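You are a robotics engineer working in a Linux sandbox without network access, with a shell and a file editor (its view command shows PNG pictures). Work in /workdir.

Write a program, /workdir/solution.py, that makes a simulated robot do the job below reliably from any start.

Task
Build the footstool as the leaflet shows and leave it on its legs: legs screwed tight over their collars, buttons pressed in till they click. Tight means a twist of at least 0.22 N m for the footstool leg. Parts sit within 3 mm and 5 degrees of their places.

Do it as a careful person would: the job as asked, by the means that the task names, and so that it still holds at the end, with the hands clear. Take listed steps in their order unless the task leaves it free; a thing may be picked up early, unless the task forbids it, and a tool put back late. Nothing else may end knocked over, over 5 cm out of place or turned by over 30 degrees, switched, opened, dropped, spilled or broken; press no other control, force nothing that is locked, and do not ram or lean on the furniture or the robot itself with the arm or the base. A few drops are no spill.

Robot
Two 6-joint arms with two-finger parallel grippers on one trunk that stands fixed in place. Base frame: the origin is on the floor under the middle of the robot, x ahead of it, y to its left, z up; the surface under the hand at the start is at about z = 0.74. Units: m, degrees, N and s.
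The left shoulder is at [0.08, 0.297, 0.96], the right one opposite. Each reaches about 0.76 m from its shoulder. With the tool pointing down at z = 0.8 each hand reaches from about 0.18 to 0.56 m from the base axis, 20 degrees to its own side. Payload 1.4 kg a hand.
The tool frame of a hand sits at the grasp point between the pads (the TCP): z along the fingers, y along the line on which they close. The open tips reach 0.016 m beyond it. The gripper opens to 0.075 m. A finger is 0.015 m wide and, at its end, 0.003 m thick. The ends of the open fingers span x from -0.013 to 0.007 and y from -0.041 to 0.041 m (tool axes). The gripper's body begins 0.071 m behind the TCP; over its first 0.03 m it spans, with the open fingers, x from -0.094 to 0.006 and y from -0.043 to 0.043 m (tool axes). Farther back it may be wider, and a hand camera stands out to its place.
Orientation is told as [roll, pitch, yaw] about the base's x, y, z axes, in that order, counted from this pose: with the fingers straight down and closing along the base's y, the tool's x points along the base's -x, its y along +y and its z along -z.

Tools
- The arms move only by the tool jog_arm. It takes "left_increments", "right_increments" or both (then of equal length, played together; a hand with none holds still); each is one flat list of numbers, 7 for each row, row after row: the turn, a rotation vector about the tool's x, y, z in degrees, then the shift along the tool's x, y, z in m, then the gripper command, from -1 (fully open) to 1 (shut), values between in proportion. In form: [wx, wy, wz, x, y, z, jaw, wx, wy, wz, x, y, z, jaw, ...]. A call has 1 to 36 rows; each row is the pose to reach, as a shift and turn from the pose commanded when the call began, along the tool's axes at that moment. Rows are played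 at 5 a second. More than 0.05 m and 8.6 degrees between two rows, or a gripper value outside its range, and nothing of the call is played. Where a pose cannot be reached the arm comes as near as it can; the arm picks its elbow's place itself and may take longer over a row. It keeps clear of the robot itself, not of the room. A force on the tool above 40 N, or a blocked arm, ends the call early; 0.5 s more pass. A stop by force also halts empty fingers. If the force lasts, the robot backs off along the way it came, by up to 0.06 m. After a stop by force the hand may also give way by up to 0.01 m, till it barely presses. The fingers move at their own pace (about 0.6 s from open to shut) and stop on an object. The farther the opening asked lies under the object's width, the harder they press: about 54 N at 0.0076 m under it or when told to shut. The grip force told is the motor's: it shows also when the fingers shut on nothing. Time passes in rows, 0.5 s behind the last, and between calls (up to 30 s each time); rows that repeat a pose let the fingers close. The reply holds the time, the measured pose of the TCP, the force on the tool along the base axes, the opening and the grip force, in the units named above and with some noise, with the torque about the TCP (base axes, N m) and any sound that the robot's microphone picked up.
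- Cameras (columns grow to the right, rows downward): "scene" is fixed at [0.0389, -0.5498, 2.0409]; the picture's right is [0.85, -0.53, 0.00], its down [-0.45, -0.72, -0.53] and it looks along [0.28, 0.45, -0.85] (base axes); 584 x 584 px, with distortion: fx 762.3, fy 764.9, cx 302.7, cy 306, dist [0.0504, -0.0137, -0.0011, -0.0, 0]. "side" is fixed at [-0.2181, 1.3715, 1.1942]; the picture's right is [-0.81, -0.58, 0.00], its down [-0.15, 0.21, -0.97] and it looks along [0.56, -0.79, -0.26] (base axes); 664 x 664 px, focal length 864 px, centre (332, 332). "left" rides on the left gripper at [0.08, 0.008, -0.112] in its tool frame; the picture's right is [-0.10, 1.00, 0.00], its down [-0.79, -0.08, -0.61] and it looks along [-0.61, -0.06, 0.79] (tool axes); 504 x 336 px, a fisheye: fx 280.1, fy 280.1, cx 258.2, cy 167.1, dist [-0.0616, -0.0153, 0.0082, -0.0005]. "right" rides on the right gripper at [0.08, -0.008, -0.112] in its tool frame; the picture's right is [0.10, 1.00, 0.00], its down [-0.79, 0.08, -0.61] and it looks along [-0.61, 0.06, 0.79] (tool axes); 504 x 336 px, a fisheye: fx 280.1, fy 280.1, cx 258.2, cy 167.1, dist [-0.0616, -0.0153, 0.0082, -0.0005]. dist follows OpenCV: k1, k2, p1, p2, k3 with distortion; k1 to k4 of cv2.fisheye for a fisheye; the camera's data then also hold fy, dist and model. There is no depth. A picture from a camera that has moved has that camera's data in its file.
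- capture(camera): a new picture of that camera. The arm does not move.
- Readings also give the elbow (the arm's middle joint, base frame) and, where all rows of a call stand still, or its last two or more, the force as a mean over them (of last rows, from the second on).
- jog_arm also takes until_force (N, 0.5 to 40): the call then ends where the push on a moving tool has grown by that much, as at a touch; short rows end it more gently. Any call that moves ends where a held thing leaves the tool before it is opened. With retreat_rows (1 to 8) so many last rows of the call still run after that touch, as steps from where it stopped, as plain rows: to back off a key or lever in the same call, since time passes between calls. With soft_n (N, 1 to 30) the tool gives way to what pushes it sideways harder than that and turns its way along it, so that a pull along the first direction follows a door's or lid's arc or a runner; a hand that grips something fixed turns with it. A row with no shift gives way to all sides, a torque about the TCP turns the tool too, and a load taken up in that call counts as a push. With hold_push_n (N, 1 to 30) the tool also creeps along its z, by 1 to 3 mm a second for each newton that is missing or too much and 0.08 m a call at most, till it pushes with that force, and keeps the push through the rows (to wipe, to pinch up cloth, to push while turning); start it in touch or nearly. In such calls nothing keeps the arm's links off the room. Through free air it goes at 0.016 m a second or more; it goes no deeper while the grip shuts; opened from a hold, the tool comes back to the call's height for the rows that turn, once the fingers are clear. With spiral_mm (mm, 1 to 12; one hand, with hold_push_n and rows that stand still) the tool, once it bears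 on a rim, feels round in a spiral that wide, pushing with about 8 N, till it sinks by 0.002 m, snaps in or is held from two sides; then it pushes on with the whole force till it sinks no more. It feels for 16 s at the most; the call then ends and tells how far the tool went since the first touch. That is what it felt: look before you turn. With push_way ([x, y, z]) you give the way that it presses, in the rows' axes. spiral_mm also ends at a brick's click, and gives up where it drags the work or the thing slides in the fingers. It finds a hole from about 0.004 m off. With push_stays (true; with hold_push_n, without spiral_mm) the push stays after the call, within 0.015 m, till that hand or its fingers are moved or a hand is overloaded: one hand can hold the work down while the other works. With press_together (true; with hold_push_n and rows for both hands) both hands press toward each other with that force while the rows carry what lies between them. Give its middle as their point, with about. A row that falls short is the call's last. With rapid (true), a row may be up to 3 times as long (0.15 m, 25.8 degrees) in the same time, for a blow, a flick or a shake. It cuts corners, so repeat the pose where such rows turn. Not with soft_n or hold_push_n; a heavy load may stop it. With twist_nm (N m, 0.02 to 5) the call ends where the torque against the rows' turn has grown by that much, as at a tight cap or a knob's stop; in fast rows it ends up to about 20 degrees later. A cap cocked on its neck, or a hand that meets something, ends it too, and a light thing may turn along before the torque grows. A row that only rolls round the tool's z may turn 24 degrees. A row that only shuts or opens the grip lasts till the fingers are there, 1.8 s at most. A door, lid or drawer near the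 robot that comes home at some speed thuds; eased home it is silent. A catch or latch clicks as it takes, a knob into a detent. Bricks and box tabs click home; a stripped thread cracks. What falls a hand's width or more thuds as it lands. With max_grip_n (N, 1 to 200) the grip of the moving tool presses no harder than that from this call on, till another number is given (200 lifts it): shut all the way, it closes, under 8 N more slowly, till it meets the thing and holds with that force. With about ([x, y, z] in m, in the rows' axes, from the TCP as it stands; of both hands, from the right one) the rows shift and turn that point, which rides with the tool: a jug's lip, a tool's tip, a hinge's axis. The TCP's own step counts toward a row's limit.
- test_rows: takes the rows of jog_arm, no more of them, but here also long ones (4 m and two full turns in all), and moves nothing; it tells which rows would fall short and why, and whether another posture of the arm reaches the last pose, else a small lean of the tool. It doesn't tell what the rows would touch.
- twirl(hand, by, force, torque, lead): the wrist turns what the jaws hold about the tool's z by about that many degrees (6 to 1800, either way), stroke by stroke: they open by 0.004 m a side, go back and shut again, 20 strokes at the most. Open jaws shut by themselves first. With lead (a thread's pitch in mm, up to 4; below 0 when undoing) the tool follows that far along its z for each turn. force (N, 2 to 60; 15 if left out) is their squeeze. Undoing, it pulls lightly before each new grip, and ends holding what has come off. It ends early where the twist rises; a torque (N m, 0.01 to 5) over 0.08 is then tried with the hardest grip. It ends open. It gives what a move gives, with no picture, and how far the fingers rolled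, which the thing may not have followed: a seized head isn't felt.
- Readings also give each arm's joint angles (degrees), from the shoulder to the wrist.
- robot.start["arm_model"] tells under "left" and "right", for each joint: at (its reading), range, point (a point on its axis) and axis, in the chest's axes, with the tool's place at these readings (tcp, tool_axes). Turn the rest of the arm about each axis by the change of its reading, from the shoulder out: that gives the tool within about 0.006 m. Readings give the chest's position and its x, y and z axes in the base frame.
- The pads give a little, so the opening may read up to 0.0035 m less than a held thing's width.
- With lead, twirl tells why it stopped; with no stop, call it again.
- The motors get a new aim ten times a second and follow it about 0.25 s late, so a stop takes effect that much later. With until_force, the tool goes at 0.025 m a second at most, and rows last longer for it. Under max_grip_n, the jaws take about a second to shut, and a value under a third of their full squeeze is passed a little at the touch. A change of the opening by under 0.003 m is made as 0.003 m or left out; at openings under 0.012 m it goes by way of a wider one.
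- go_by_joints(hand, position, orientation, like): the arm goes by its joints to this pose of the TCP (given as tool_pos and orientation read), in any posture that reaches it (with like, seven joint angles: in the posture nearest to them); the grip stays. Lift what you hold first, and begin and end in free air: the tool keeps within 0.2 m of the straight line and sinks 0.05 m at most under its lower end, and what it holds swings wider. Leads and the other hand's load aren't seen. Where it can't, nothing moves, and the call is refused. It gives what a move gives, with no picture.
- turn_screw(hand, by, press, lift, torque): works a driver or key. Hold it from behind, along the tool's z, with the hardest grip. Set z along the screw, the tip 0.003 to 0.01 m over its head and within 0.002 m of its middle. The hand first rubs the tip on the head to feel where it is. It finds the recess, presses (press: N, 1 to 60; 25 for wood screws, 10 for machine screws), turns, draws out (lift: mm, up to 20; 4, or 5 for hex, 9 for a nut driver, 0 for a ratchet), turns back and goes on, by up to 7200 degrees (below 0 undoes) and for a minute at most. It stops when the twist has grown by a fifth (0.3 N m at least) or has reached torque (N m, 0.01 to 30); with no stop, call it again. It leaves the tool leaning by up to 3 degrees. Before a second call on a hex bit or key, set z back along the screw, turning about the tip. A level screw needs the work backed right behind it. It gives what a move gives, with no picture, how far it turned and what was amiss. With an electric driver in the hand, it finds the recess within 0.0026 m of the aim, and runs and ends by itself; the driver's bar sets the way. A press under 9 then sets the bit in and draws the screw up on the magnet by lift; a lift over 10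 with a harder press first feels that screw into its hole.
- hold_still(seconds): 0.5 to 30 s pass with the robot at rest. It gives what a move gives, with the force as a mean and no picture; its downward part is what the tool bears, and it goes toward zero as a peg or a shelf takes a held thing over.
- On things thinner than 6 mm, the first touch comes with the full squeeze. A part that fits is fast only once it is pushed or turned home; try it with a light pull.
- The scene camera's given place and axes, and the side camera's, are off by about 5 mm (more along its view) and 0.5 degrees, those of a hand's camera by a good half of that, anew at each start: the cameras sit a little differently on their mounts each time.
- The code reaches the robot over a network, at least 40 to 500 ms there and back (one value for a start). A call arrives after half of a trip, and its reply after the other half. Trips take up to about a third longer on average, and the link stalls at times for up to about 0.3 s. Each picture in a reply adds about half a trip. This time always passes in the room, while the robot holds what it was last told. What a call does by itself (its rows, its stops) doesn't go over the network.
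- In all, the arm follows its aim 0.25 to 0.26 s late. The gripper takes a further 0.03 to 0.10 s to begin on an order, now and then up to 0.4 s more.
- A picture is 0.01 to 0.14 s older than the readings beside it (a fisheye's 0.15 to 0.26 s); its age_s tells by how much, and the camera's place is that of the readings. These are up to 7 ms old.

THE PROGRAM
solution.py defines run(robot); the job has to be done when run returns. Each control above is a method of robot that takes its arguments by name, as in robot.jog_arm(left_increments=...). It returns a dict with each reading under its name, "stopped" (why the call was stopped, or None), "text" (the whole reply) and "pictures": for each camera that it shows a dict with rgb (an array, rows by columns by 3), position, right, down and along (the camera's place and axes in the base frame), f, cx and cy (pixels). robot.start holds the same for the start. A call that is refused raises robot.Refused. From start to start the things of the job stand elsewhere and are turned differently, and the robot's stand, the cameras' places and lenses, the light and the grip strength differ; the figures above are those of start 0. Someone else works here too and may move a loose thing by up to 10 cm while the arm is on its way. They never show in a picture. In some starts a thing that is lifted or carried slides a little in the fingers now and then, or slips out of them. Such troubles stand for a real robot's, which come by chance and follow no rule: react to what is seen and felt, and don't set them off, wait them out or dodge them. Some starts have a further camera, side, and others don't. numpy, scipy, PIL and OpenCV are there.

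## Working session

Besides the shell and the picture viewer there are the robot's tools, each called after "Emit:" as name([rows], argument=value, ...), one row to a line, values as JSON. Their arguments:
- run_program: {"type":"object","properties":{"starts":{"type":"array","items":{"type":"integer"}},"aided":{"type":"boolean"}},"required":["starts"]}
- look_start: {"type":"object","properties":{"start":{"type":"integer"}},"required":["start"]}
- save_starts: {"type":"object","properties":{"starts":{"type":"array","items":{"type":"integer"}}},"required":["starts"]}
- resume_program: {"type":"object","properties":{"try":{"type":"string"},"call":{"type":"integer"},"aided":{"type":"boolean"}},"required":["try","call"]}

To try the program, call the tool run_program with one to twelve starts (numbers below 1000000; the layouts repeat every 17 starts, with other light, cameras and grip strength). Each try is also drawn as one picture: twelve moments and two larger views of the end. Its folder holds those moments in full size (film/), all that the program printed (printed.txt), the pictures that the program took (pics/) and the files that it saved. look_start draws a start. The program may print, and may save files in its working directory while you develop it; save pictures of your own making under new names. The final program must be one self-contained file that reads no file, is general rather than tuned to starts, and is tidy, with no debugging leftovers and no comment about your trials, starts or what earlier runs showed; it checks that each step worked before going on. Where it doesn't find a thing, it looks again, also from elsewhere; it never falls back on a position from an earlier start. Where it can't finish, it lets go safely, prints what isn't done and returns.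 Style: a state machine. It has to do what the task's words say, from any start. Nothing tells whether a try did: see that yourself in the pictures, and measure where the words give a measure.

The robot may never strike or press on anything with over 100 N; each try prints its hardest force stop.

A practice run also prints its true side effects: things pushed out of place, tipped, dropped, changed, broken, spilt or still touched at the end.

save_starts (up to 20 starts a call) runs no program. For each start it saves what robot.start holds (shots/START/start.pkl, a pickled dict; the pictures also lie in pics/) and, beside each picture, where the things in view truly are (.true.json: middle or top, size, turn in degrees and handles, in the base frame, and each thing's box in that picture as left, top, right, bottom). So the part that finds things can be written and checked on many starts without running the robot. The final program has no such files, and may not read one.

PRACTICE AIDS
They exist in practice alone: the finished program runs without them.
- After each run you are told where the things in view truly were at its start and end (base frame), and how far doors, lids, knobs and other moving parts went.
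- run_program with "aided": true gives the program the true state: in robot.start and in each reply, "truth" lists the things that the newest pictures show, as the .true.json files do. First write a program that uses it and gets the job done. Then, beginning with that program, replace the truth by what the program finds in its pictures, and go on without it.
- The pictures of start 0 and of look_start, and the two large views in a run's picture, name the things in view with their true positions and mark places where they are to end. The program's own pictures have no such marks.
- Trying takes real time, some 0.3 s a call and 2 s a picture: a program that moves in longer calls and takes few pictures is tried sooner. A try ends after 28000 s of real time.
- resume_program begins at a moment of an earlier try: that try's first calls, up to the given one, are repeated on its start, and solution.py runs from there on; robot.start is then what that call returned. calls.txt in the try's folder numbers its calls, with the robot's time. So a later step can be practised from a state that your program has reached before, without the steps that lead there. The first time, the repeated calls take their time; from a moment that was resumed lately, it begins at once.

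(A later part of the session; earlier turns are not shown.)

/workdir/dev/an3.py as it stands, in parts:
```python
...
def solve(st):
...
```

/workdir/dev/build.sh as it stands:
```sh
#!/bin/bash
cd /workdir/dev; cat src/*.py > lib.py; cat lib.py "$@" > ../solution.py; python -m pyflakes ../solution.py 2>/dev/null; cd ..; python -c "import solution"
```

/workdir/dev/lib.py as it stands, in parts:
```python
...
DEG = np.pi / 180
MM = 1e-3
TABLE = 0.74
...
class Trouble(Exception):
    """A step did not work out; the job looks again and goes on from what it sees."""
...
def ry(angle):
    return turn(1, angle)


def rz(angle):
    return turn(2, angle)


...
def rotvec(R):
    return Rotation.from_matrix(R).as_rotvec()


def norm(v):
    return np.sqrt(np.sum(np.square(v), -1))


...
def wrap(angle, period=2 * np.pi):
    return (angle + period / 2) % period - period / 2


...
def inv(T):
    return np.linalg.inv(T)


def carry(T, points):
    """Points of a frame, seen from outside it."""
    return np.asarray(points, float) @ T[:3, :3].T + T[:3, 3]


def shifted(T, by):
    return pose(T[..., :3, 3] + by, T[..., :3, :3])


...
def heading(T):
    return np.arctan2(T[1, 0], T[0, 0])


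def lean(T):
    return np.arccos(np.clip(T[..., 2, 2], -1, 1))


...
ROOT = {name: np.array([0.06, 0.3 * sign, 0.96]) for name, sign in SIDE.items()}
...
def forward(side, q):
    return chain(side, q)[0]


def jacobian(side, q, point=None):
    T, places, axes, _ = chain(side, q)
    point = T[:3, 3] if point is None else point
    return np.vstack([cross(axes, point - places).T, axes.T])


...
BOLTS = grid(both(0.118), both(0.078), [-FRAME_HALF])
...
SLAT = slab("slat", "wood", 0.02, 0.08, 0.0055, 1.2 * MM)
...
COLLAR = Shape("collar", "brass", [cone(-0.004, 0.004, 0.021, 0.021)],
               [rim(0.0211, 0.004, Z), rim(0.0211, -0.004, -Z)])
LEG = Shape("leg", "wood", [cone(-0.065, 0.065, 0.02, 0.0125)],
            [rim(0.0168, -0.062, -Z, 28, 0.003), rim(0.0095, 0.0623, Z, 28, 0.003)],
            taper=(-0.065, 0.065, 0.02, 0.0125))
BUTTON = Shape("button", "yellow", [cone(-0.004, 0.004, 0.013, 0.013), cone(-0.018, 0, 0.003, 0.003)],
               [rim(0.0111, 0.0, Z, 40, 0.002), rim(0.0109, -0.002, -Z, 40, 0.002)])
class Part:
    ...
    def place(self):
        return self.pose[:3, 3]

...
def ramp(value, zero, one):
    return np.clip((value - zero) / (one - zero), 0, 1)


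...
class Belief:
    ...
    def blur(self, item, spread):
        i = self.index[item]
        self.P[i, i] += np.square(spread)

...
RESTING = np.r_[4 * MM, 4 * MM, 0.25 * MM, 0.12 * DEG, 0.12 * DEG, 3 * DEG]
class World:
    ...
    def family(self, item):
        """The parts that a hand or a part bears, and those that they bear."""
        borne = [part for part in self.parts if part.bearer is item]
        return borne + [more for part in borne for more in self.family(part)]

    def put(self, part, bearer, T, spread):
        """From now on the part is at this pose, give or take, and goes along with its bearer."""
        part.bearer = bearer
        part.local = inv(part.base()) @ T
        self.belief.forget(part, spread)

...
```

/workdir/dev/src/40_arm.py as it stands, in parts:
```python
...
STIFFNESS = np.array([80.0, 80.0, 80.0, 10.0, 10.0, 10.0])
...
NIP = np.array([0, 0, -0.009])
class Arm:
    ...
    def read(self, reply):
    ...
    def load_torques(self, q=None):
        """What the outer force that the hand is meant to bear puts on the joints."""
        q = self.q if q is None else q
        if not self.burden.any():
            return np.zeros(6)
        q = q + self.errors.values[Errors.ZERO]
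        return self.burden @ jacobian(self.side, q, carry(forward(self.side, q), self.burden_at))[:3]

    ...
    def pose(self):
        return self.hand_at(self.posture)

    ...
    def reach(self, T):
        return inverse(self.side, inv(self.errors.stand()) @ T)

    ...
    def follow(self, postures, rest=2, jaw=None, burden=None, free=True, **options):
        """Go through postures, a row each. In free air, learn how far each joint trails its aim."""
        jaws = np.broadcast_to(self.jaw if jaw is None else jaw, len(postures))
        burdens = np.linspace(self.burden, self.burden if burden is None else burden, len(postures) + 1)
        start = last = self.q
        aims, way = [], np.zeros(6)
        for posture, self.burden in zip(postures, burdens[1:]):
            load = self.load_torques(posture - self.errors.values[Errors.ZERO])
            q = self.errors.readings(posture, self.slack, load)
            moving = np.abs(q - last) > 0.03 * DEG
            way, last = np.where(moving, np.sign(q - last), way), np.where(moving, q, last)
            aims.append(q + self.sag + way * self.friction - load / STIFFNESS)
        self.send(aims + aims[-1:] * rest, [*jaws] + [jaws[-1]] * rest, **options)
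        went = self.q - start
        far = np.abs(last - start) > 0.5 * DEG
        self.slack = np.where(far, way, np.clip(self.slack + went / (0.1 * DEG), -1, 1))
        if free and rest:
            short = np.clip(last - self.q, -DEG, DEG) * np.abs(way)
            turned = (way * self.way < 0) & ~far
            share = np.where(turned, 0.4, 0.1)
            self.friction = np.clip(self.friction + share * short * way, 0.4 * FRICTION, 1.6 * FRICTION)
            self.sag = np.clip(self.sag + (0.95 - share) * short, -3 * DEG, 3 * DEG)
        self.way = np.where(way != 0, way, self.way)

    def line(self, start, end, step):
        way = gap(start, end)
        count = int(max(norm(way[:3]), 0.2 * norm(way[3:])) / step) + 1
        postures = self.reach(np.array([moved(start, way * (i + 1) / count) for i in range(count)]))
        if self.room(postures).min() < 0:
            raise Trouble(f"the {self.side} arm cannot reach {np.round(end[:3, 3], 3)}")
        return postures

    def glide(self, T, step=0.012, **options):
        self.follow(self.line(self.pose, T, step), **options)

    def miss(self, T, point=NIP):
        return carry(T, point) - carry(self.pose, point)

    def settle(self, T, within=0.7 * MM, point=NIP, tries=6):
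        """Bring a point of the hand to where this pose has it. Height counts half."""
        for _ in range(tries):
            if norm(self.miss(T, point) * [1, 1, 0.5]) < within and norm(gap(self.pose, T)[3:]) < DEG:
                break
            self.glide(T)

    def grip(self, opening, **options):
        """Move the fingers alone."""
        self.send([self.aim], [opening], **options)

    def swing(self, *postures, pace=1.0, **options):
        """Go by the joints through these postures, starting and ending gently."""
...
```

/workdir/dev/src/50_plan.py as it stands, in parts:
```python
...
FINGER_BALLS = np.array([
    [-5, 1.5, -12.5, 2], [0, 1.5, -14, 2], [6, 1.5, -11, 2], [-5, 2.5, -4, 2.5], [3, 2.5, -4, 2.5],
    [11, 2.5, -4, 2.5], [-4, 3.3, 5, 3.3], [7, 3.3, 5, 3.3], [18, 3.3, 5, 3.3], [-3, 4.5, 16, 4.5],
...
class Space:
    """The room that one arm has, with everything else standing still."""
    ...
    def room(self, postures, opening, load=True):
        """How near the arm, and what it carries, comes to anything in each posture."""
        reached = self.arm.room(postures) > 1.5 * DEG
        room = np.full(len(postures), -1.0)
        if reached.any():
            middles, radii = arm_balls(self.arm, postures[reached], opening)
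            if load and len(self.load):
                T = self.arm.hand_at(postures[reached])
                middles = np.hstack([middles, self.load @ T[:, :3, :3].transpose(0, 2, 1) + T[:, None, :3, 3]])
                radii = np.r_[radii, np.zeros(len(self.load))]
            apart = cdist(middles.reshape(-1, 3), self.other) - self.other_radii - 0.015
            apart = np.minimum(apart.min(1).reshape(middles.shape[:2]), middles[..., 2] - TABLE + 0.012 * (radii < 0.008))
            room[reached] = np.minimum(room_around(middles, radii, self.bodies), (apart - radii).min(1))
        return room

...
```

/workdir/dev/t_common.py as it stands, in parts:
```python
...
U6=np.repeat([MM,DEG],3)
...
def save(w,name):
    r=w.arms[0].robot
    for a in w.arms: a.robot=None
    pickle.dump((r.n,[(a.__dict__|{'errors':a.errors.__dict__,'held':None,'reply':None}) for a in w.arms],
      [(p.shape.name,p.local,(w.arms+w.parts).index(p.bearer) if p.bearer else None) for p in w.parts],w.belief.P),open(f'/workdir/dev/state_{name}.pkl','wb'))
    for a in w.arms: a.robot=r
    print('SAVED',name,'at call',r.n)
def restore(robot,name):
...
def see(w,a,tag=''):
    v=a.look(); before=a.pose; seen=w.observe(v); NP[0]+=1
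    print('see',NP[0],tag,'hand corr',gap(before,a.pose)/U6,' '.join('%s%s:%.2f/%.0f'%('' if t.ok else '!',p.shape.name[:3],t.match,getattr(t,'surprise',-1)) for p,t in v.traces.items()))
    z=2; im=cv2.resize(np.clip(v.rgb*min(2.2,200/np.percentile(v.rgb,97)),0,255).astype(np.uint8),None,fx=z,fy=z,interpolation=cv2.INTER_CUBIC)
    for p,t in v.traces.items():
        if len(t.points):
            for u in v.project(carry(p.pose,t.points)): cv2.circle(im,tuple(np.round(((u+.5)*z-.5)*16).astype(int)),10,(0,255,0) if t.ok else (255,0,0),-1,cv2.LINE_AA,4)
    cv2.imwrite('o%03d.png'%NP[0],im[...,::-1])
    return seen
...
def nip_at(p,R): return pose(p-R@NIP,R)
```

View /workdir/runs/006_start9/o004.png

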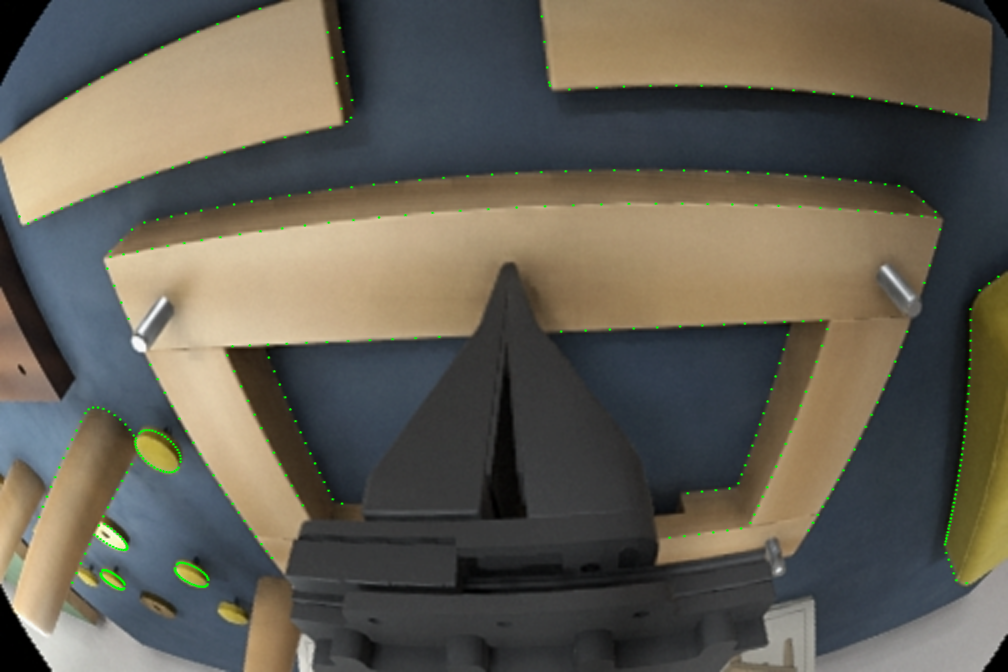

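```bash
cd /workdir/dev && python - <<'E'
p='src/50_plan.py'; s=open(p).read()
s=s.replace("middles[..., 2] - TABLE + 0.012 * (radii < 0.008))","middles[..., 2] - TABLE)")
s=s.replace("[-5, 1.5, -12.5, 2], [0, 1.5, -14, 2], [6, 1.5, -11, 2]","[-5.5, 1.7, -14.4, 1.7], [0, 1.7, -14.4, 1.7], [5.5, 1.7, -14.4, 1.7]")
open(p,'w').write(s)
p='src/40_arm.py'; s=open(p).read()
a=s.index("    def settle("); b=s.index("    def grip(")
s=s[:a]+'''    def settle(self, T, within=2.5 * MM, point=NIP):
        for _ in range(3):
            if norm(self.miss(T, point)) > within:
                self.glide(T)

    def wrist_turn(self, point, way):
        """The turn of the wrist's joints that shifts a point of the hand this way, seen from above."""
        posture = self.posture
        J = jacobian(self.side, posture, carry(forward(self.side, posture), point))[:2] * [0, 0, 0, 1, 1, 0]
        return way[..., :2] @ np.linalg.solve(J @ J.T + 0.03 ** 2 * np.eye(2), J)

    def nudge(self, point, goal, within=0.4 * MM):
        """Bring a point of the hand over a goal by the wrist alone, whose joints move most finely."""
        for _ in range(5):
            way = goal - carry(self.pose, point)
            print("  nudge", way / MM)  # DEV
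            if norm(way[:2]) < within:
                break
            self.follow([self.posture + self.wrist_turn(point, 0.85 * way)])

'''+s[b:]
s=s.replace('''        aims, way = [], np.zeros(6)
''','''        aims, way = [], np.zeros(6)
        idle = self.aim + self.load_torques() / STIFFNESS - self.q - self.sag
        idle = np.clip(idle, -0.8 * self.friction, 0.8 * self.friction)
''')
s=s.replace("aims.append(q + self.sag + way * self.friction - load / STIFFNESS)","aims.append(q + self.sag + np.where(way, way * self.friction, idle) - load / STIFFNESS)")
open(p,'w').write(s)
E
cat > src/60_handle.py <<'E'


# ---------------------------------------------------------------- taking hold and letting go

class Grasps:
    """Ways to hold a part: hand poses in the part's frame, each with a cost."""

    def __init__(self, width, squeeze, mass, lift):
        self.width, self.squeeze, self.mass, self.lift = width, squeeze, mass, lift
        self.poses, self.costs = np.zeros((0, 4, 4)), np.zeros(0)

    def add(self, point, turns, pitches, by_tips=False):
        """Nip at a point, or with the fingers' lowest corner on its level, tilted about the closing line."""
        for pitch in np.array(pitches) * DEG:
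            R = turns @ ry(pitch)
            rise = by_tips * 0.007 * (np.cos(pitch) + abs(np.sin(pitch)))
            self.poses = np.vstack([self.poses, pose(point + rise * turns[..., 2] - R @ NIP, R)])
            self.costs = np.r_[self.costs, np.full(len(R), pitch ** 2 + max(pitch, 0))]
        return self


ALL_ROUND = rz(np.arange(0, 360, 15) * DEG)
EITHER_WAY = rz(np.array([0, np.pi]))
PITCHES = (30, 20, 10, 0, -10, -20, -28, -35, -40, -44, -48)
GRASPS = {
    COLLAR: Grasps(0.042, 25, 0.05, 0.035).add(-0.0027 * Z, ALL_ROUND, PITCHES, by_tips=True),
    BUTTON: Grasps(0.026, 15, 0.005, 0.035).add(-0.006 * Z, ALL_ROUND, PITCHES, by_tips=True),
    LEG: Grasps(0.027, 40, 0.07, 0.05).add(0.04 * Z, ALL_ROUND, PITCHES + (-55, -65, -75, -85)),
    SLAT: Grasps(0.04, 30, 0.04, 0.04).add(-0.0035 * Z, EITHER_WAY, PITCHES, by_tips=True)}
SCREW_GRASPS = Grasps(0.028, 40, 0.07, 0.055).add(0.035 * Z, ALL_ROUND, [0])
IN_HAND = np.r_[1.5 * MM, 0.7 * MM, 1.5 * MM, 1.2 * DEG, 4 * DEG, 1.2 * DEG]


def stiff(arm, T):
    """A cost for hand poses near the joints' limits; infinite out of reach."""
    room = arm.room(arm.reach(T))
    return np.where(room > 2.5 * DEG, 1.5 * np.exp(-np.abs(room) / (12 * DEG)), np.inf)


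def cramped(space, T, opening, lift):
    """A cost for hand poses that come near other things on the way down; infinite if they touch."""
    room = np.min([space.room(space.arm.reach(shifted(T, up * Z)), opening, load=False)
                   for up in (5 * MM, lift)], 0)
    return np.where(room > 1.5 * MM, 4 * ramp(room, 6 * MM, 0), np.inf)


class Handler:
    """Moves the hands among the parts, and picks parts up and puts them down."""

    def __init__(self, world):
        self.world, self.arms = world, world.arms

    def look(self, arm):
        return see(self.world, arm)  # DEV

    def travel(self, arm, T, opening=None):
        route = Space(self.world, arm).route(arm.reach(T), max(arm.opening, opening or 0))
        arm.swing(*route, jaw=opening)

    def choose(self, part, grasps, goals, arms=None):
        """The hand, the grasp and the goal with which the part is best taken to one of the goals."""
        options = []
        opening = grasps.width + 0.014
        for arm in arms or self.arms:
            at = part.pose @ grasps.poses
            costs = grasps.costs + stiff(arm, at) + stiff(arm, shifted(at, grasps.lift * Z))
            some = np.flatnonzero(np.isfinite(costs))
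            costs[some] += cramped(Space(self.world, arm), at[some], opening, grasps.lift)
            some = np.flatnonzero(np.isfinite(costs))
            to = (goals[:, None] @ grasps.poses[some]).reshape(-1, 4, 4)
            costs = np.tile(costs[some], len(goals)) + stiff(arm, to) + stiff(arm, shifted(to, 0.035 * Z))
            space = Space(self.world, arm, [part] + self.world.family(part))
            order = np.argsort(costs)[:np.isfinite(costs).sum()]
            for first in range(0, min(len(order), 600), 100):
                few = order[first:first + 100]
                total = costs[few] + cramped(space, to[few], opening, 0.035)
                if np.isfinite(total.min()):
                    goal, grasp = divmod(few[total.argmin()], len(some))
                    options.append((total.min(), arm, grasps.poses[some[grasp]], goals[goal]))
                    break
        return min(options, key=lambda option: option[0])[1:] if options else None

    def grasp(self, arm, part, grasps, grasp):
        """Look at the part from just above it, go down and shut the fingers on it."""
        self.travel(arm, shifted(part.pose @ grasp, grasps.lift * Z), grasps.width + 0.014)
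        if part not in self.look(arm):
            raise Trouble(f"the {part} is not there")
        T = part.pose @ grasp
        arm.glide(shifted(T, (grasps.lift - 0.022) * Z))
        arm.nudge(NIP, carry(T, NIP), 1.5 * MM)
        arm.glide(shifted(arm.pose, arm.miss(T) * Z))
        arm.settle(T, 2 * MM)
        arm.nudge(NIP, carry(T, NIP), 1.0 * MM)
        print("grasp miss", arm.miss(T) / MM)  # DEV
        local = inv(arm.pose) @ part.pose
        arm.grip(0, max_grip_n=grasps.squeeze)
        print("grip", arm.opening, arm.reply[arm.side + "_grip_force"])  # DEV
        if abs(arm.opening - grasps.width + 1.5 * MM) > 4 * MM:
            raise Trouble(f"the fingers missed the {part}")
        self.world.put(part, arm, arm.pose @ shifted(local, -(local @ grasp)[1, 3] * Y), IN_HAND)
        arm.held, arm.burden_at = part, part.local[:3, 3]

    def pick(self, arm, part, grasps, grasp):
        self.grasp(arm, part, grasps, grasp)
        arm.glide(shifted(arm.pose, 0.035 * Z), burden=-9.81 * grasps.mass * Z)
        if part not in self.look(arm):
            raise Trouble(f"the {part} is not in the hand")

    def hover(self, arm, goal, tip, height):
        """Bring the held part's tip exactly over where the goal has it, going by what the camera shows."""
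        part = arm.held
        self.travel(arm, shifted(goal, (height + 0.014) * Z) @ inv(part.local))
        self.look(arm)
        T = shifted(goal, height * Z) @ inv(part.local)
        arm.glide(T, 0.006)
        arm.settle(T, point=carry(part.local, tip))
        self.look(arm)
        print("in hand", part.local[:3, 3] / MM, "lean", lean(part.pose) / DEG)  # DEV
        arm.nudge(carry(part.local, tip), carry(goal, tip))

    def height(self, arm, goal):
        return arm.held.place[2] - goal[2, 3]

    def lower(self, arm, by, press=0.0):
        arm.glide(shifted(arm.pose, -by * Z), 0.003, burden=arm.burden + press * Z, free=False)

    def wiggle(self, arm, tip, radius):
        """Rub the held part's tip round in a spiral while it bears on the rim that it has met."""
        angle = np.arange(1, 25) * 45 * DEG
        ways = rz(angle)[:, :, 0] * np.linspace(0.3, 1, 24)[:, None] * radius
        down = arm.line(arm.pose, shifted(arm.pose, -4 * MM * Z), 1)[0]
        arm.follow([*(down + arm.wrist_turn(carry(arm.held.local, tip), ways)), down], free=False)

    def release(self, arm, bearer, T, spread, lift=0.035):
        part, arm.held = arm.held, None
        arm.follow([arm.posture], burden=np.zeros(3), free=False, rest=0)
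        arm.grip(arm.opening + 0.014)
        self.world.put(part, bearer, T, spread)
        arm.glide(shifted(arm.pose, lift * Z))
E
cat > t2.py <<'E'
def on_bolt(fr,bolt,up): return pose(carry(fr.pose,bolt)+up*Z)
def run(robot):
    robot,w=restore(robot,'s23'); L,R=w.arms; h=Handler(w); fr=w.parts[0]
    near=lambda sh:min((p for p in w.parts if p.shape is sh and p.bearer is None),key=lambda p:norm(p.place-ROOT['left']))
    bolt=min(BOLTS,key=lambda b:norm(carry(fr.pose,b)-[.33,.1,.77]))
    c=near(COLLAR); t=time.time()
    arm,G,goal=h.choose(c,GRASPS[COLLAR],on_bolt(fr,bolt,.004)@pose(R=ALL_ROUND)); print(time.time()-t,rotvec((c.pose@G)[:3,:3])/DEG,rotvec((goal@G)[:3,:3])/DEG)
    h.pick(arm,c,GRASPS[COLLAR],G)
    tip=-.004*Z
    h.hover(arm,goal,tip,.024)
    h.lower(arm,h.height(arm,goal)-.012); print('down',(c.place-goal[:3,3])/MM,arm.force)
    for r in (1.5,3):
        if h.height(arm,goal)>.017:
            h.wiggle(arm,tip,r*MM); print('wig',(c.place-goal[:3,3])/MM,arm.force)
    h.lower(arm,h.height(arm,goal)-.001); print('down',(c.place-goal[:3,3])/MM,arm.force)
    h.look(arm); print((c.place-on_bolt(fr,bolt,.004)[:3,3])/MM)
    h.release(arm,fr,goal,np.r_[.5,.5,.2,.2,.2,.1]*U6); h.look(arm)
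    c=near(LEG)
    arm,G,goal=h.choose(c,SCREW_GRASPS,on_bolt(fr,bolt,.073)@pose(R=ALL_ROUND))
    h.pick(arm,c,SCREW_GRASPS,G); tip=-.065*Z
    h.hover(arm,goal,tip,.016)
    robot.hold_still(seconds=.5); save(w,'leg')
    h.lower(arm,h.height(arm,goal)-.008,2); print('down',(carry(c.pose,tip)-carry(goal,tip))/MM,arm.force)
    h.look(arm)
    h.wiggle(arm,tip,1.5*MM); print('wig',(carry(c.pose,tip)-carry(goal,tip))/MM,arm.force)
    h.look(arm); print(arm.reply['text'][:500])
    for i in range(3):
        arm.read(robot.twirl(hand='left',by=720,force=25,torque=.3,lead=2.0)); print([l for l in arm.reply['text'].split('\n') if not l.startswith(('right','chest','left_el'))])
        print((carry(c.pose,tip)-carry(goal,tip))/MM); h.look(arm)
        robot.hold_still(seconds=.5); print([t for t in robot.truth if 'frame' in t['name'] or norm(np.array(t['centre'])-goal[:3,3])<.08])
E
./build.sh t_common.py t2.py
```

```text
(no output)
```

Emit:
resume_program(try="006_start9", call=36, aided=true)

```text
start 9: the program ran to its end; ended at 255 s after 58 calls; force stops 0; side effects: stool leg is still touched; picture: runs/007_start9/film.png
truly, at the start (base frame, m): footstool frame middle [0.404, 0.225, 0.762], turned -92.0 degrees; leg collar middle [0.566, 0.254, 0.744], turned 13.0 degrees; leg collar middle [0.657, -0.154, 0.744], turned -11.0 degrees; leg collar middle [0.519, -0.106, 0.744], turned -168.0 degrees; leg collar middle [0.481, -0.272, 0.744], turned -164.0 degrees; footstool slat middle [0.256, 0.32, 0.746], turned 1.0 degrees; footstool slat middle [0.259, 0.105, 0.746], turned 0.0 degrees; footstool pad middle [0.432, 0.586, 0.767], turned 29.0 degrees; footstool leg middle [0.571, 0.041, 0.805], turned 135.0 degrees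; footstool leg middle [0.36, -0.307, 0.805], turned 72.0 degrees; footstool leg middle [0.409, -0.005, 0.805], turned -177.0 degrees; footstool leg middle [0.467, -0.176, 0.805], turned -9.0 degrees; footstool button middle [0.538, -0.019, 0.751], turned -105.0 degrees; footstool button middle [0.592, -0.16, 0.751], turned 142.0 degrees; footstool button middle [0.295, -0.267, 0.751], turned -93.0 degrees; footstool button middle [0.405, 0.047, 0.751], turned 78.0 degrees
truly, at the end (base frame, m): footstool frame middle [0.405, 0.227, 0.762], turned -92.0 degrees; leg collar middle [0.323, 0.111, 0.769], turned 45.0 degrees; leg collar middle [0.657, -0.154, 0.744], turned -11.0 degrees; leg collar middle [0.519, -0.106, 0.744], turned -168.0 degrees; leg collar middle [0.481, -0.272, 0.744], turned -164.0 degrees; footstool slat middle [0.256, 0.32, 0.746], turned 1.0 degrees; footstool slat middle [0.259, 0.105, 0.746], turned 0.0 degrees; footstool pad middle [0.432, 0.586, 0.767], turned 29.0 degrees; footstool leg middle [0.571, 0.041, 0.805], turned 135.0 degrees; footstool leg middle [0.36, -0.307, 0.805], turned 72.0 degrees; footstool leg middle [0.324, 0.112, 0.843], turned -4.0 degrees; footstool leg middle [0.467, -0.176, 0.805], turned -9.0 degrees; footstool button middle [0.538, -0.019, 0.751], turned -105.0 degrees; footstool button middle [0.592, -0.16, 0.751], turned 142.0 degrees; footstool button middle [0.295, -0.267, 0.751], turned -93.0 degrees; footstool button middle [0.405, 0.047, 0.751], turned 78.0 degrees
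0.33 -0.07 -0.04  0.15  0.06] fra:1.00/1 sla:0.97/9 sla:1.00/6 !leg:0.30/-1 but:1.00/3 but:1.00/3 col:0.95/7
[{'name': 'footstool frame', 'centre': [0.403, 0.225, 0.762], 'size': [0.28, 0.2, 0.045], 'yaw': -92.0, 'tilt': 0, 'foot_top_z': [0.74, 0.785]}, {'name': 'leg collar', 'centre': [0.32, 0.11, 0.769], 'size': [0.042, 0.042, 0.008], 'yaw': 44.0, 'tilt': 0, 'foot_top_z': [0.765, 0.773]}, {'name': 'footstool leg', 'centre': [0.32, 0.11, 0.843], 'size': [0.038, 0.038, 0.13], 'yaw': 2.0, 'tilt': 0, 'foot_top_z': [0.778, 0.908]}]
['time: 234.7', 'left_tool_pos: [0.3097, 0.1027, 0.8672]', 'left_orientation: [-2.0, -3.5, -161.3]', 'left_contact_force: [1.9, -0.9, -0.5]', 'left_ft_torque: [-0.07, 0.01, 0.03]', 'left_grip_width: 0.0294', 'left_grip_force: 26.0', 'left_joint angles: [44.2, 13.6, 0.0, 115.2, 54.6, 87.8, -117.2]', 'fingers rolled: 3.0', 'strokes: 3', 'stopped: the arm has no room for the strokes']
[-15.81   2.93 -13.63]
see 14  hand corr [ 0.23 -0.45 -0.02 -0.03 -0.03 -0.01] fra:1.00/12 sla:0.98/11 sla:1.00/9 !leg:0.15/-1 but:0.92/3 but:1.00/5 col:0.65/7
[{'name': 'footstool frame', 'centre': [0.403, 0.226, 0.762], 'size': [0.28, 0.2, 0.045], 'yaw': -93.0, 'tilt': 0, 'foot_top_z': [0.74, 0.785]}, {'name': 'leg collar', 'centre': [0.32, 0.111, 0.769], 'size': [0.042, 0.042, 0.008], 'yaw': 44.0, 'tilt': 0, 'foot_top_z': [0.765, 0.773]}, {'name': 'footstool leg', 'centre': [0.32, 0.111, 0.843], 'size': [0.038, 0.038, 0.13], 'yaw': 2.0, 'tilt': 0, 'foot_top_z': [0.778, 0.908]}]
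['time: 252.5', 'left_tool_pos: [0.3027, 0.0992, 0.8633]', 'left_orientation: [-1.9, -5.6, -161.8]', 'left_contact_force: [-0.6, -0.4, 0.7]', 'left_mean force: [-0.31, -0.3, 0.59]', 'left_ft_torque: [0.02, 0.01, 0.01]', 'left_grip_width: 0.0', 'left_grip_force: 41.0', 'left_joint angles: [44.5, 14.2, 0.0, 115.3, 54.8, 85.9, -117.5]', 'fingers rolled: 0.0', 'strokes: 0', 'stopped: the grip shut on nothing']
[-25.89  -2.52 -17.81]
see 15  hand corr [-0.68 -0.01 -0.01 -0.01  0.15 -0.07] !fra:0.98/68 sla:1.00/5 sla:0.91/9 !leg:0.19/-1 but:0.72/2 !col:0.52/-1
[{'name': 'footstool frame', 'centre': [0.405, 0.227, 0.762], 'size': [0.28, 0.2, 0.045], 'yaw': -92.0, 'tilt': 0, 'foot_top_z': [0.74, 0.785]}, {'name': 'leg collar', 'centre': [0.323, 0.111, 0.769], 'size': [0.042, 0.042, 0.008], 'yaw': 45.0, 'tilt': 0, 'foot_top_z': [0.765, 0.773]}, {'name': 'footstool leg', 'centre': [0.324, 0.112, 0.843], 'size': [0.038, 0.038, 0.13], 'yaw': -4.0, 'tilt': 0, 'foot_top_z': [0.778, 0.908]}]
```

```bash
cd /workdir; head -c 4200 runs/007_start9/printed.txt | sed -E 's/ !?(sla|but|pad):[0-9.]+\/-?[0-9]+//g' | cut -c1-520; tail -12 runs/007_start9/calls.txt | cut -c1-100
```

```text
0.07551360130310059 [  0.   -20.01   0.  ] [  5.24 -19.54  29.69]
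see 1  hand corr [ 2.89 -0.63  2.19 -0.07 -0.4  -0.06] fra:1.00/10 leg:1.00/3 col:1.00/0
  nudge [ -0.45  -1.4  -13.28]
  nudge [-0.59 -1.53 -0.67]
  nudge [-0.4  -1.49 -0.74]
  nudge [-0.33 -1.49 -0.6 ]
  nudge [-0.18 -1.36 -0.49]
  nudge [-0.25 -1.4  -0.41]
grasp miss [-0.11 -1.41 -0.43]
grip 0.0399 25.7
see 2  hand corr [-2.51  0.29 -2.29  0.1   0.47 -0.06] fra:1.00/19 leg:1.00/1 col:1.00/4
see 3  hand corr [-1.19  1.49 -0.7   0.24  0.2   0.39] fra:0.98/7 leg:0.98/1 leg:0.99/4 col:1.00/0 col:1.00/1 col:1.00/1
see 4  hand corr [-0.28 -0.09 -0.55  0.04  0.14 -0.11] fra:0.99/5 leg:1.00/1 leg:0.99/4 col:1.00/1 col:0.97/1 col:1.00/1
in hand [  0.68   0.3  -14.64] lean 0.20303197775476053
  nudge [ -1.1   -0.13 -24.25]
  nudge [  2.37  -1.94 -23.83]
  nudge [  0.89  -0.61 -23.92]
  nudge [ -0.19   0.23 -23.79]
down [ 0.42 -0.52 11.67] [ 0.8 -0.4  0.3]
down [ 0.36 -0.6   1.45] [0.6 0.8 1.4]
see 5  hand corr [-0.22 -0.22 -0.08 -0.06  0.09 -0.09] fra:0.98/2 leg:1.00/1 leg:0.98/2 col:0.95/0 col:0.92/1 col:1.00/1
[ 0.1  -0.69  1.29]
see 6  hand corr [ 0.69 -0.15  0.52 -0.15 -0.14  0.14] fra:0.99/2 leg:0.97/2 leg:0.99/2 col:0.97/3 col:0.97/1 col:1.00/1
see 7  hand corr [ 0.38  0.08 -0.54  0.08 -0.1  -0.14] fra:0.95/4 leg:1.00/1 leg:1.00/2 col:0.85/0 col:1.00/0 col:1.00/0
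  nudge [  0.43  -0.01 -30.59]
  nudge [ 0.31  0.26 -0.75]
grasp miss [ 0.31  0.26 -0.75]
grip 0.0277 36.8
see 8  hand corr [ 0.13  0.28 -0.25  0.03 -0.    0.02] fra:0.88/3 leg:0.98/2 leg:0.98/3 col:0.88/0 col:1.00/0 col:1.00/0
see 9  hand corr [-1.07  0.37 -0.2   0.09  0.25 -0.05] fra:0.92/2 leg:1.00/1 leg:1.00/1 leg:0.96/2 leg:1.00/1 col:0.95/1 col:1.00/1 col:1.00/0
see 10  hand corr [-0.18  0.24 -0.39  0.07  0.08  0.04] fra:0.92/4 leg:1.00/1 leg:1.00/1 leg:0.96/2 leg:1.00/1 col:0.88/2 col:1.00/1 col:1.00/0
in hand [  0.39  -0.33 -44.59] lean 0.13046373907096742
  nudge [  1.98  -1.62 -16.74]
  nudge [  1.13  -1.09 -16.62]
  nudge [  1.49  -0.42 -16.32]
  nudge [  0.65  -0.03 -16.08]
  nudge [  0.5    0.05 -15.78]
SAVED leg at call 81
down [-0.29 -0.43  4.27] [-0.1  0.1  5.3]
see 11  hand corr [-0.05  0.21 -0.13  0.03  0.03 -0.04] fra:0.95/4 leg:1.00/1 leg:0.80/4 leg:1.00/2 col:0.86/2 col:1.00/1 col:1.00/0
wig [-1.76  0.32  3.73] [-1.1  0.4  8.1]
see 12  hand corr [ 0.86 -0.24  0.31 -0.06 -0.2  -0.  ] fra:1.00/15 leg:1.00/1 leg:0.83/4 leg:1.00/2 col:0.85/2 col:1.00/0 col:1.00/0
time: 175.8
left_tool_pos: [0.3202, 0.1052, 0.8853]
left_orientation: [0.4, -1.6, -123.5]
left_contact_force: [-1.1, 0.4, 8.1]
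left_mean force: [-0.14, 0.29, 7.68]
left_ft_torque: [-0.04, 0.06, 0.05]
left_grip_width: 0.0277
left_grip_force: 36.5
left_joint angles: [43.7, 15.6, 0.0, 108.5, 55.2, 88.5, -79.7]
left_elbow: [0.126, 0.237, 1.2138]
right_tool_pos: [0.1341, -0.4994, 0.9851]
right_orientation: [0.3, -8.1, -70.2]
right_contact_force: [-0.5, -0.3, 0.4]
right_mean force: [0.37, -0.81, -0.06
['time: 204.0', 'left_tool_pos: [0.3163, 0.1037, 0.8777]', 'left_orientation: [-1.9, -3.3, -160.6]', 'left_contact_force: [3.0, -1.0, -0.1]', 'left_ft_torque: [-0.09, -0.04, -0.03]', 'left_grip_width: 0.0286', 'left_grip_force: 25.9', 'left_joint angles: [43.3, 13.5, 0.0, 112.9, 56.9, 87.9, -117.4]', 'fingers rolled: 3.0', 'strokes: 3', 'stopped: the arm has no room for the strokes']
[-7.98  4.13 -3.24]
see 13  hand corr [-0.71 -0.33 -0.07 -0.04  0.15  0.06] fra:1.00/1 !leg:0.30/-1 col:0.95/7
[{'name': 'footstool frame', 'centre': [0.403, 0.225, 0.762], 'size': [0.28, 0.2, 0.045], 'yaw': -92.0, 'tilt': 0, 'f
83 169.0 s capture
84 175.8 s jog_arm
85 176.3 s capture
86 204.0 s twirl
87 204.5 s capture
88 206.4 s hold_still
89 234.7 s twirl
90 235.2 s capture
91 237.1 s hold_still
92 252.5 s twirl
93 253.0 s capture
94 254.9 s hold_still
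```

```bash
cd /workdir; cat > dev/m.py <<'E'
import sys,cv2,numpy as np
# m.py dir cols scale n1 n2 ... (overlay numbers or file names)
d=sys.argv[1]; cols=int(sys.argv[2]); z=float(sys.argv[3])
ims=[cv2.imread(f'/workdir/runs/{d}/'+('o%03d.png'%int(n) if n.isdigit() else n)) for n in sys.argv[4:]]
h,w=ims[0].shape[:2]
ims=[cv2.resize(i,(int(w*z),int(h*z)),interpolation=cv2.INTER_AREA if z<1 else cv2.INTER_CUBIC) for i in ims]
while len(ims)%cols: ims.append(ims[0]*0)
cv2.imwrite('/workdir/view/a.png',np.vstack([np.hstack(ims[i:i+cols]) for i in range(0,len(ims),cols)]))
E
python dev/m.py 007_start9 2 0.65 3 4 9 12
```

```text
(no output)
```

View /workdir/view/a.png

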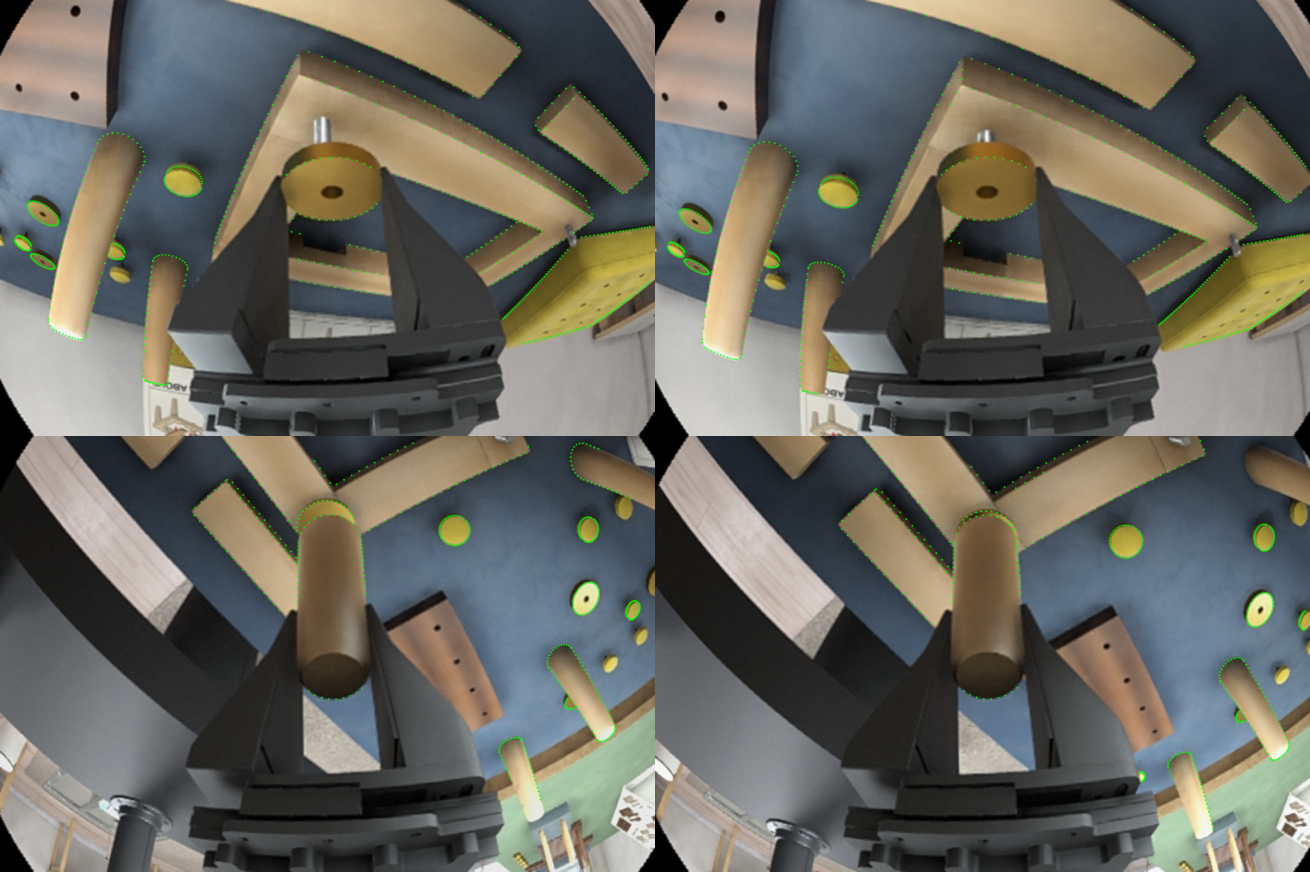

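```bash
cd /workdir/dev && cat > t3.py <<'E'
def run(robot):
    robot,w=restore(robot,'leg'); arm,R=w.arms; h=Handler(w); fr=w.parts[0]; c=arm.held
    bolt=min(BOLTS,key=lambda b:norm(carry(fr.pose,b)-[.33,.1,.77]))
    goal=pose(carry(fr.pose,bolt)+.073*Z)
    h.lower(arm,h.height(arm,goal)-.004,1)
    def T(yaw): return nip_at(carry(fr.pose,bolt)+.112*Z,rz(yaw))
    def rep(tag):
        l=[t for t in robot.truth if t['name']=='footstool leg' and norm(np.array(t['centre'])-goal[:3,3])<.06]; f=[t for t in robot.truth if 'frame' in t['name']]
        print(tag,'t%.0f'%arm.reply['time'],'yaw%.1f'%(heading(arm.pose)/DEG),arm.miss(T(0))/MM,arm.force,arm.torque[2],[(t['yaw'],t['centre']) for t in l+f])
    def turn_to(yaw,step,**k):
        y0=heading(arm.pose); y0=az+wrap(y0-az); n=int(abs(yaw-y0)/(step*DEG))+1
        arm.follow(arm.reach(np.array([T(y) for y in np.linspace(y0,yaw,n+1)[1:]])),rest=1,**k)
    az=np.arctan2(goal[1,3]-.3,goal[0,3]-.06)
    arm.burden*=0; arm.grip(.044); arm.held=None; w.put(c,fr,shifted(goal,.004*Z),np.r_[.3,.3,3,.3,.3,.1]*U6)
    for i in range(5):
        turn_to(az+95*DEG,7.5); rep('back'); arm.grip(0,max_grip_n=8)
        for y in (5,-85):
            turn_to(az+y*DEG,7.5,free=False); rep(' fwd')
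        arm.grip(.044); w.belief.blur(fr,RESTING*[1,1,0,0,0,1]); w.belief.blur(c,np.r_[0,0,2,0,0,0]*U6); h.look(arm); print('z',(c.place[2]-goal[2,3])/MM)
        robot.hold_still(seconds=.5); save(w,'tw%d'%i)
E
sed -i "s/,' '.join('%s%s:%.2f\/%.0f'%('' if t.ok else '!',p.shape.name\[:3\],t.match,getattr(t,'surprise',-1)) for p,t in v.traces.items()))/,' '.join('%s%s:%.2f\/%.0f'%('' if t.ok else '!',p.shape.name[:3],t.match,getattr(t,'surprise',-1)) for p,t in v.traces.items() if not t.ok or t.surprise>15 or p is a.held))/" t_common.py; ./build.sh t_common.py t3.py
```

```text
(no output)
```

Emit:
resume_program(try="007_start9", call=81, aided=true)

```text
start 9: the program ran to its end; ended at 279 s after 43 calls; force stops 0; side effects: none; picture: runs/008_start9/film.png
truly, at the start (base frame, m): footstool frame middle [0.404, 0.225, 0.762], turned -92.0 degrees; leg collar middle [0.566, 0.254, 0.744], turned 13.0 degrees; leg collar middle [0.657, -0.154, 0.744], turned -11.0 degrees; leg collar middle [0.519, -0.106, 0.744], turned -168.0 degrees; leg collar middle [0.481, -0.272, 0.744], turned -164.0 degrees; footstool slat middle [0.256, 0.32, 0.746], turned 1.0 degrees; footstool slat middle [0.259, 0.105, 0.746], turned 0.0 degrees; footstool pad middle [0.432, 0.586, 0.767], turned 29.0 degrees; footstool leg middle [0.571, 0.041, 0.805], turned 135.0 degrees; footstool leg middle [0.36, -0.307, 0.805], turned 72.0 degrees; footstool leg middle [0.409, -0.005, 0.805], turned -177.0 degrees; footstool leg middle [0.467, -0.176, 0.805], turned -9.0 degrees; footstool button middle [0.538, -0.019, 0.751], turned -105.0 degrees; footstool button middle [0.592, -0.16, 0.751], turned 142.0 degrees; footstool button middle [0.295, -0.267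, 0.751], turned -93.0 degrees; footstool button middle [0.405, 0.047, 0.751], turned 78.0 degrees
truly, at the end (base frame, m): footstool frame middle [0.403, 0.225, 0.762], turned -92.0 degrees; leg collar middle [0.32, 0.11, 0.769], turned 44.0 degrees; leg collar middle [0.657, -0.154, 0.744], turned -11.0 degrees; leg collar middle [0.519, -0.106, 0.744], turned -168.0 degrees; leg collar middle [0.481, -0.272, 0.744], turned -164.0 degrees; footstool slat middle [0.256, 0.32, 0.746], turned 1.0 degrees; footstool slat middle [0.259, 0.105, 0.746], turned 0.0 degrees; footstool pad middle [0.432, 0.586, 0.767], turned 29.0 degrees; footstool leg middle [0.571, 0.041, 0.805], turned 135.0 degrees; footstool leg middle [0.36, -0.307, 0.805], turned 72.0 degrees; footstool leg middle [0.32, 0.111, 0.84], turned -162.0 degrees; footstool leg middle [0.467, -0.176, 0.805], turned -9.0 degrees; footstool button middle [0.538, -0.019, 0.751], turned -105.0 degrees; footstool button middle [0.592, -0.16, 0.751], turned 142.0 degrees; footstool button middle [0.295, -0.267, 0.751], turned -93.0 degrees; footstool button middle [0.405, 0.047, 0.751], turned 78.0 degrees
back t179 yaw57.4 [ 1.7   3.76 -0.33] [ 3.1 -1.8  0.6] 0.0 [(3.0, [0.321, 0.11, 0.843]), (-92.0, [0.404, 0.225, 0.762])]
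 fwd t186 yaw-28.9 [ 3.31 -1.45 -1.42] [-3.5  1.4 -0.4] 0.04 [(-82.0, [0.322, 0.11, 0.843]), (-92.0, [0.404, 0.225, 0.762])]
 fwd t190 yaw-118.6 [-1.18 -2.49 -0.22] [ 2.4 -2.1  2.3] 0.06 [(-171.0, [0.322, 0.11, 0.842]), (-92.0, [0.404, 0.225, 0.762])]
see 1  hand corr [-0.04 -0.15  0.17 -0.07  0.01 -0.02] leg:0.90/27
z 2.364968302911663
SAVED tw0 at call 92
back t201 yaw58.9 [ 0.17 -0.02  0.13] [ 4.  -2.   0.8] -0.03 [(-171.0, [0.322, 0.11, 0.842]), (-92.0, [0.404, 0.225, 0.762])]
 fwd t207 yaw-28.8 [ 0.99 -0.36 -0.73] [-4.4  1.1  0.3] 0.09 [(105.0, [0.322, 0.11, 0.842]), (-92.0, [0.404, 0.225, 0.762])]
 fwd t211 yaw-118.9 [ 0.09 -0.14  0.45] [ 0.5 -2.4  1.5] 0.07 [(15.0, [0.322, 0.11, 0.842]), (-92.0, [0.404, 0.225, 0.762])]
see 2  hand corr [ 0.07 -0.09  0.17 -0.03 -0.02 -0.01] 
z 1.6420230088843857
SAVED tw1 at call 100
back t222 yaw58.8 [1.35 2.55 0.5 ] [ 2.9 -1.7  0.8] -0.02 [(15.0, [0.322, 0.11, 0.842]), (-92.0, [0.404, 0.225, 0.762])]
 fwd t228 yaw-28.8 [ 3.6  -1.86 -0.33] [-3.6  1.6  0.4] 0.09 [(-73.0, [0.321, 0.11, 0.841]), (-92.0, [0.404, 0.225, 0.762])]
 fwd t232 yaw-119.1 [-0.71 -2.6   0.92] [ 2.5 -1.8  0.5] 0.07 [(-163.0, [0.321, 0.11, 0.841]), (-92.0, [0.404, 0.225, 0.762])]
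see 3  hand corr [ 0.04  0.23 -0.04  0.06 -0.01  0.02] 
z 1.040951426257486
SAVED tw2 at call 108
back t243 yaw59.0 [0.28 0.36 0.25] [ 2.5 -1.8  0. ] -0.02 [(-164.0, [0.321, 0.11, 0.841]), (-92.0, [0.404, 0.225, 0.762])]
 fwd t250 yaw-29.1 [ 1.85 -1.15 -0.06] [-4.6  2.  -0.4] 0.07 [(108.0, [0.321, 0.11, 0.841]), (-92.0, [0.403, 0.225, 0.762])]
 fwd t253 yaw-119.0 [-0.07 -1.04  0.85] [ 1.5 -1.   0.2] 0.06 [(18.0, [0.321, 0.11, 0.841]), (-92.0, [0.403, 0.225, 0.762])]
see 4  hand corr [-0.04  0.08 -0.02  0.02  0.01  0.01] 
z 0.4207542434749856
SAVED tw3 at call 116
back t265 yaw58.7 [ 1.96  0.86 -0.9 ] [ 2.2 -1.4 -0.3] -0.02 [(17.0, [0.321, 0.11, 0.841]), (-92.0, [0.403, 0.225, 0.762])]
 fwd t271 yaw-28.9 [ 2.29 -1.52 -1.7 ] [-2.6  0.6 -0.2] 0.06 [(-71.0, [0.32, 0.111, 0.84]), (-92.0, [0.403, 0.225, 0.762])]
 fwd t275 yaw-118.8 [-0.2  -1.48 -0.59] [ 1.1 -1.3  2.3] 0.04 [(-161.0, [0.32, 0.111, 0.84]), (-92.0, [0.403, 0.225, 0.762])]
see 5  hand corr [ 0.2   0.19  0.05  0.06 -0.06  0.  ] 
z -0.5427197010082763
SAVED tw4 at call 124
```

```bash
cd /workdir; head -c 2200 runs/008_start9/printed.txt
```

```text
back t179 yaw57.4 [ 1.7   3.76 -0.33] [ 3.1 -1.8  0.6] 0.0 [(3.0, [0.321, 0.11, 0.843]), (-92.0, [0.404, 0.225, 0.762])]
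 fwd t186 yaw-28.9 [ 3.31 -1.45 -1.42] [-3.5  1.4 -0.4] 0.04 [(-82.0, [0.322, 0.11, 0.843]), (-92.0, [0.404, 0.225, 0.762])]
 fwd t190 yaw-118.6 [-1.18 -2.49 -0.22] [ 2.4 -2.1  2.3] 0.06 [(-171.0, [0.322, 0.11, 0.842]), (-92.0, [0.404, 0.225, 0.762])]
see 1  hand corr [-0.04 -0.15  0.17 -0.07  0.01 -0.02] leg:0.90/27
z 2.364968302911663
SAVED tw0 at call 92
back t201 yaw58.9 [ 0.17 -0.02  0.13] [ 4.  -2.   0.8] -0.03 [(-171.0, [0.322, 0.11, 0.842]), (-92.0, [0.404, 0.225, 0.762])]
 fwd t207 yaw-28.8 [ 0.99 -0.36 -0.73] [-4.4  1.1  0.3] 0.09 [(105.0, [0.322, 0.11, 0.842]), (-92.0, [0.404, 0.225, 0.762])]
 fwd t211 yaw-118.9 [ 0.09 -0.14  0.45] [ 0.5 -2.4  1.5] 0.07 [(15.0, [0.322, 0.11, 0.842]), (-92.0, [0.404, 0.225, 0.762])]
see 2  hand corr [ 0.07 -0.09  0.17 -0.03 -0.02 -0.01] 
z 1.6420230088843857
SAVED tw1 at call 100
back t222 yaw58.8 [1.35 2.55 0.5 ] [ 2.9 -1.7  0.8] -0.02 [(15.0, [0.322, 0.11, 0.842]), (-92.0, [0.404, 0.225, 0.762])]
 fwd t228 yaw-28.8 [ 3.6  -1.86 -0.33] [-3.6  1.6  0.4] 0.09 [(-73.0, [0.321, 0.11, 0.841]), (-92.0, [0.404, 0.225, 0.762])]
 fwd t232 yaw-119.1 [-0.71 -2.6   0.92] [ 2.5 -1.8  0.5] 0.07 [(-163.0, [0.321, 0.11, 0.841]), (-92.0, [0.404, 0.225, 0.762])]
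see 3  hand corr [ 0.04  0.23 -0.04  0.06 -0.01  0.02] 
z 1.040951426257486
SAVED tw2 at call 108
back t243 yaw59.0 [0.28 0.36 0.25] [ 2.5 -1.8  0. ] -0.02 [(-164.0, [0.321, 0.11, 0.841]), (-92.0, [0.404, 0.225, 0.762])]
 fwd t250 yaw-29.1 [ 1.85 -1.15 -0.06] [-4.6  2.  -0.4] 0.07 [(108.0, [0.321, 0.11, 0.841]), (-92.0, [0.403, 0.225, 0.762])]
 fwd t253 yaw-119.0 [-0.07 -1.04  0.85] [ 1.5 -1.   0.2] 0.06 [(18.0, [0.321, 0.11, 0.841]), (-92.0, [0.403, 0.225, 0.762])]
see 4  hand corr [-0.04  0.08 -0.02  0.02  0.01  0.01] 
z 0.4207542434749856
SAVED tw3 at call 116
back t265 yaw58.7 [ 1.96  0.86 -0.9 ] [ 2.2 -1.4 -0.3] -0.02 [(17.0, [0.321, 0.11, 0.841]), (-92.0, [0.403, 0.225, 0.762])]
 fwd t271 yaw-28.9 [ 2.29 -1.52 -1.7 ] [-2.6  0.6 -0.2] 0.06 [(-71.0, [0.32, 0.111, 0.84]), (-92.0, [0.403, 0.225, 0.762])]
 fwd t275 yaw-118.8 [-0.2  -1.48 -0.59] [ 1.1 -1.3  2
```

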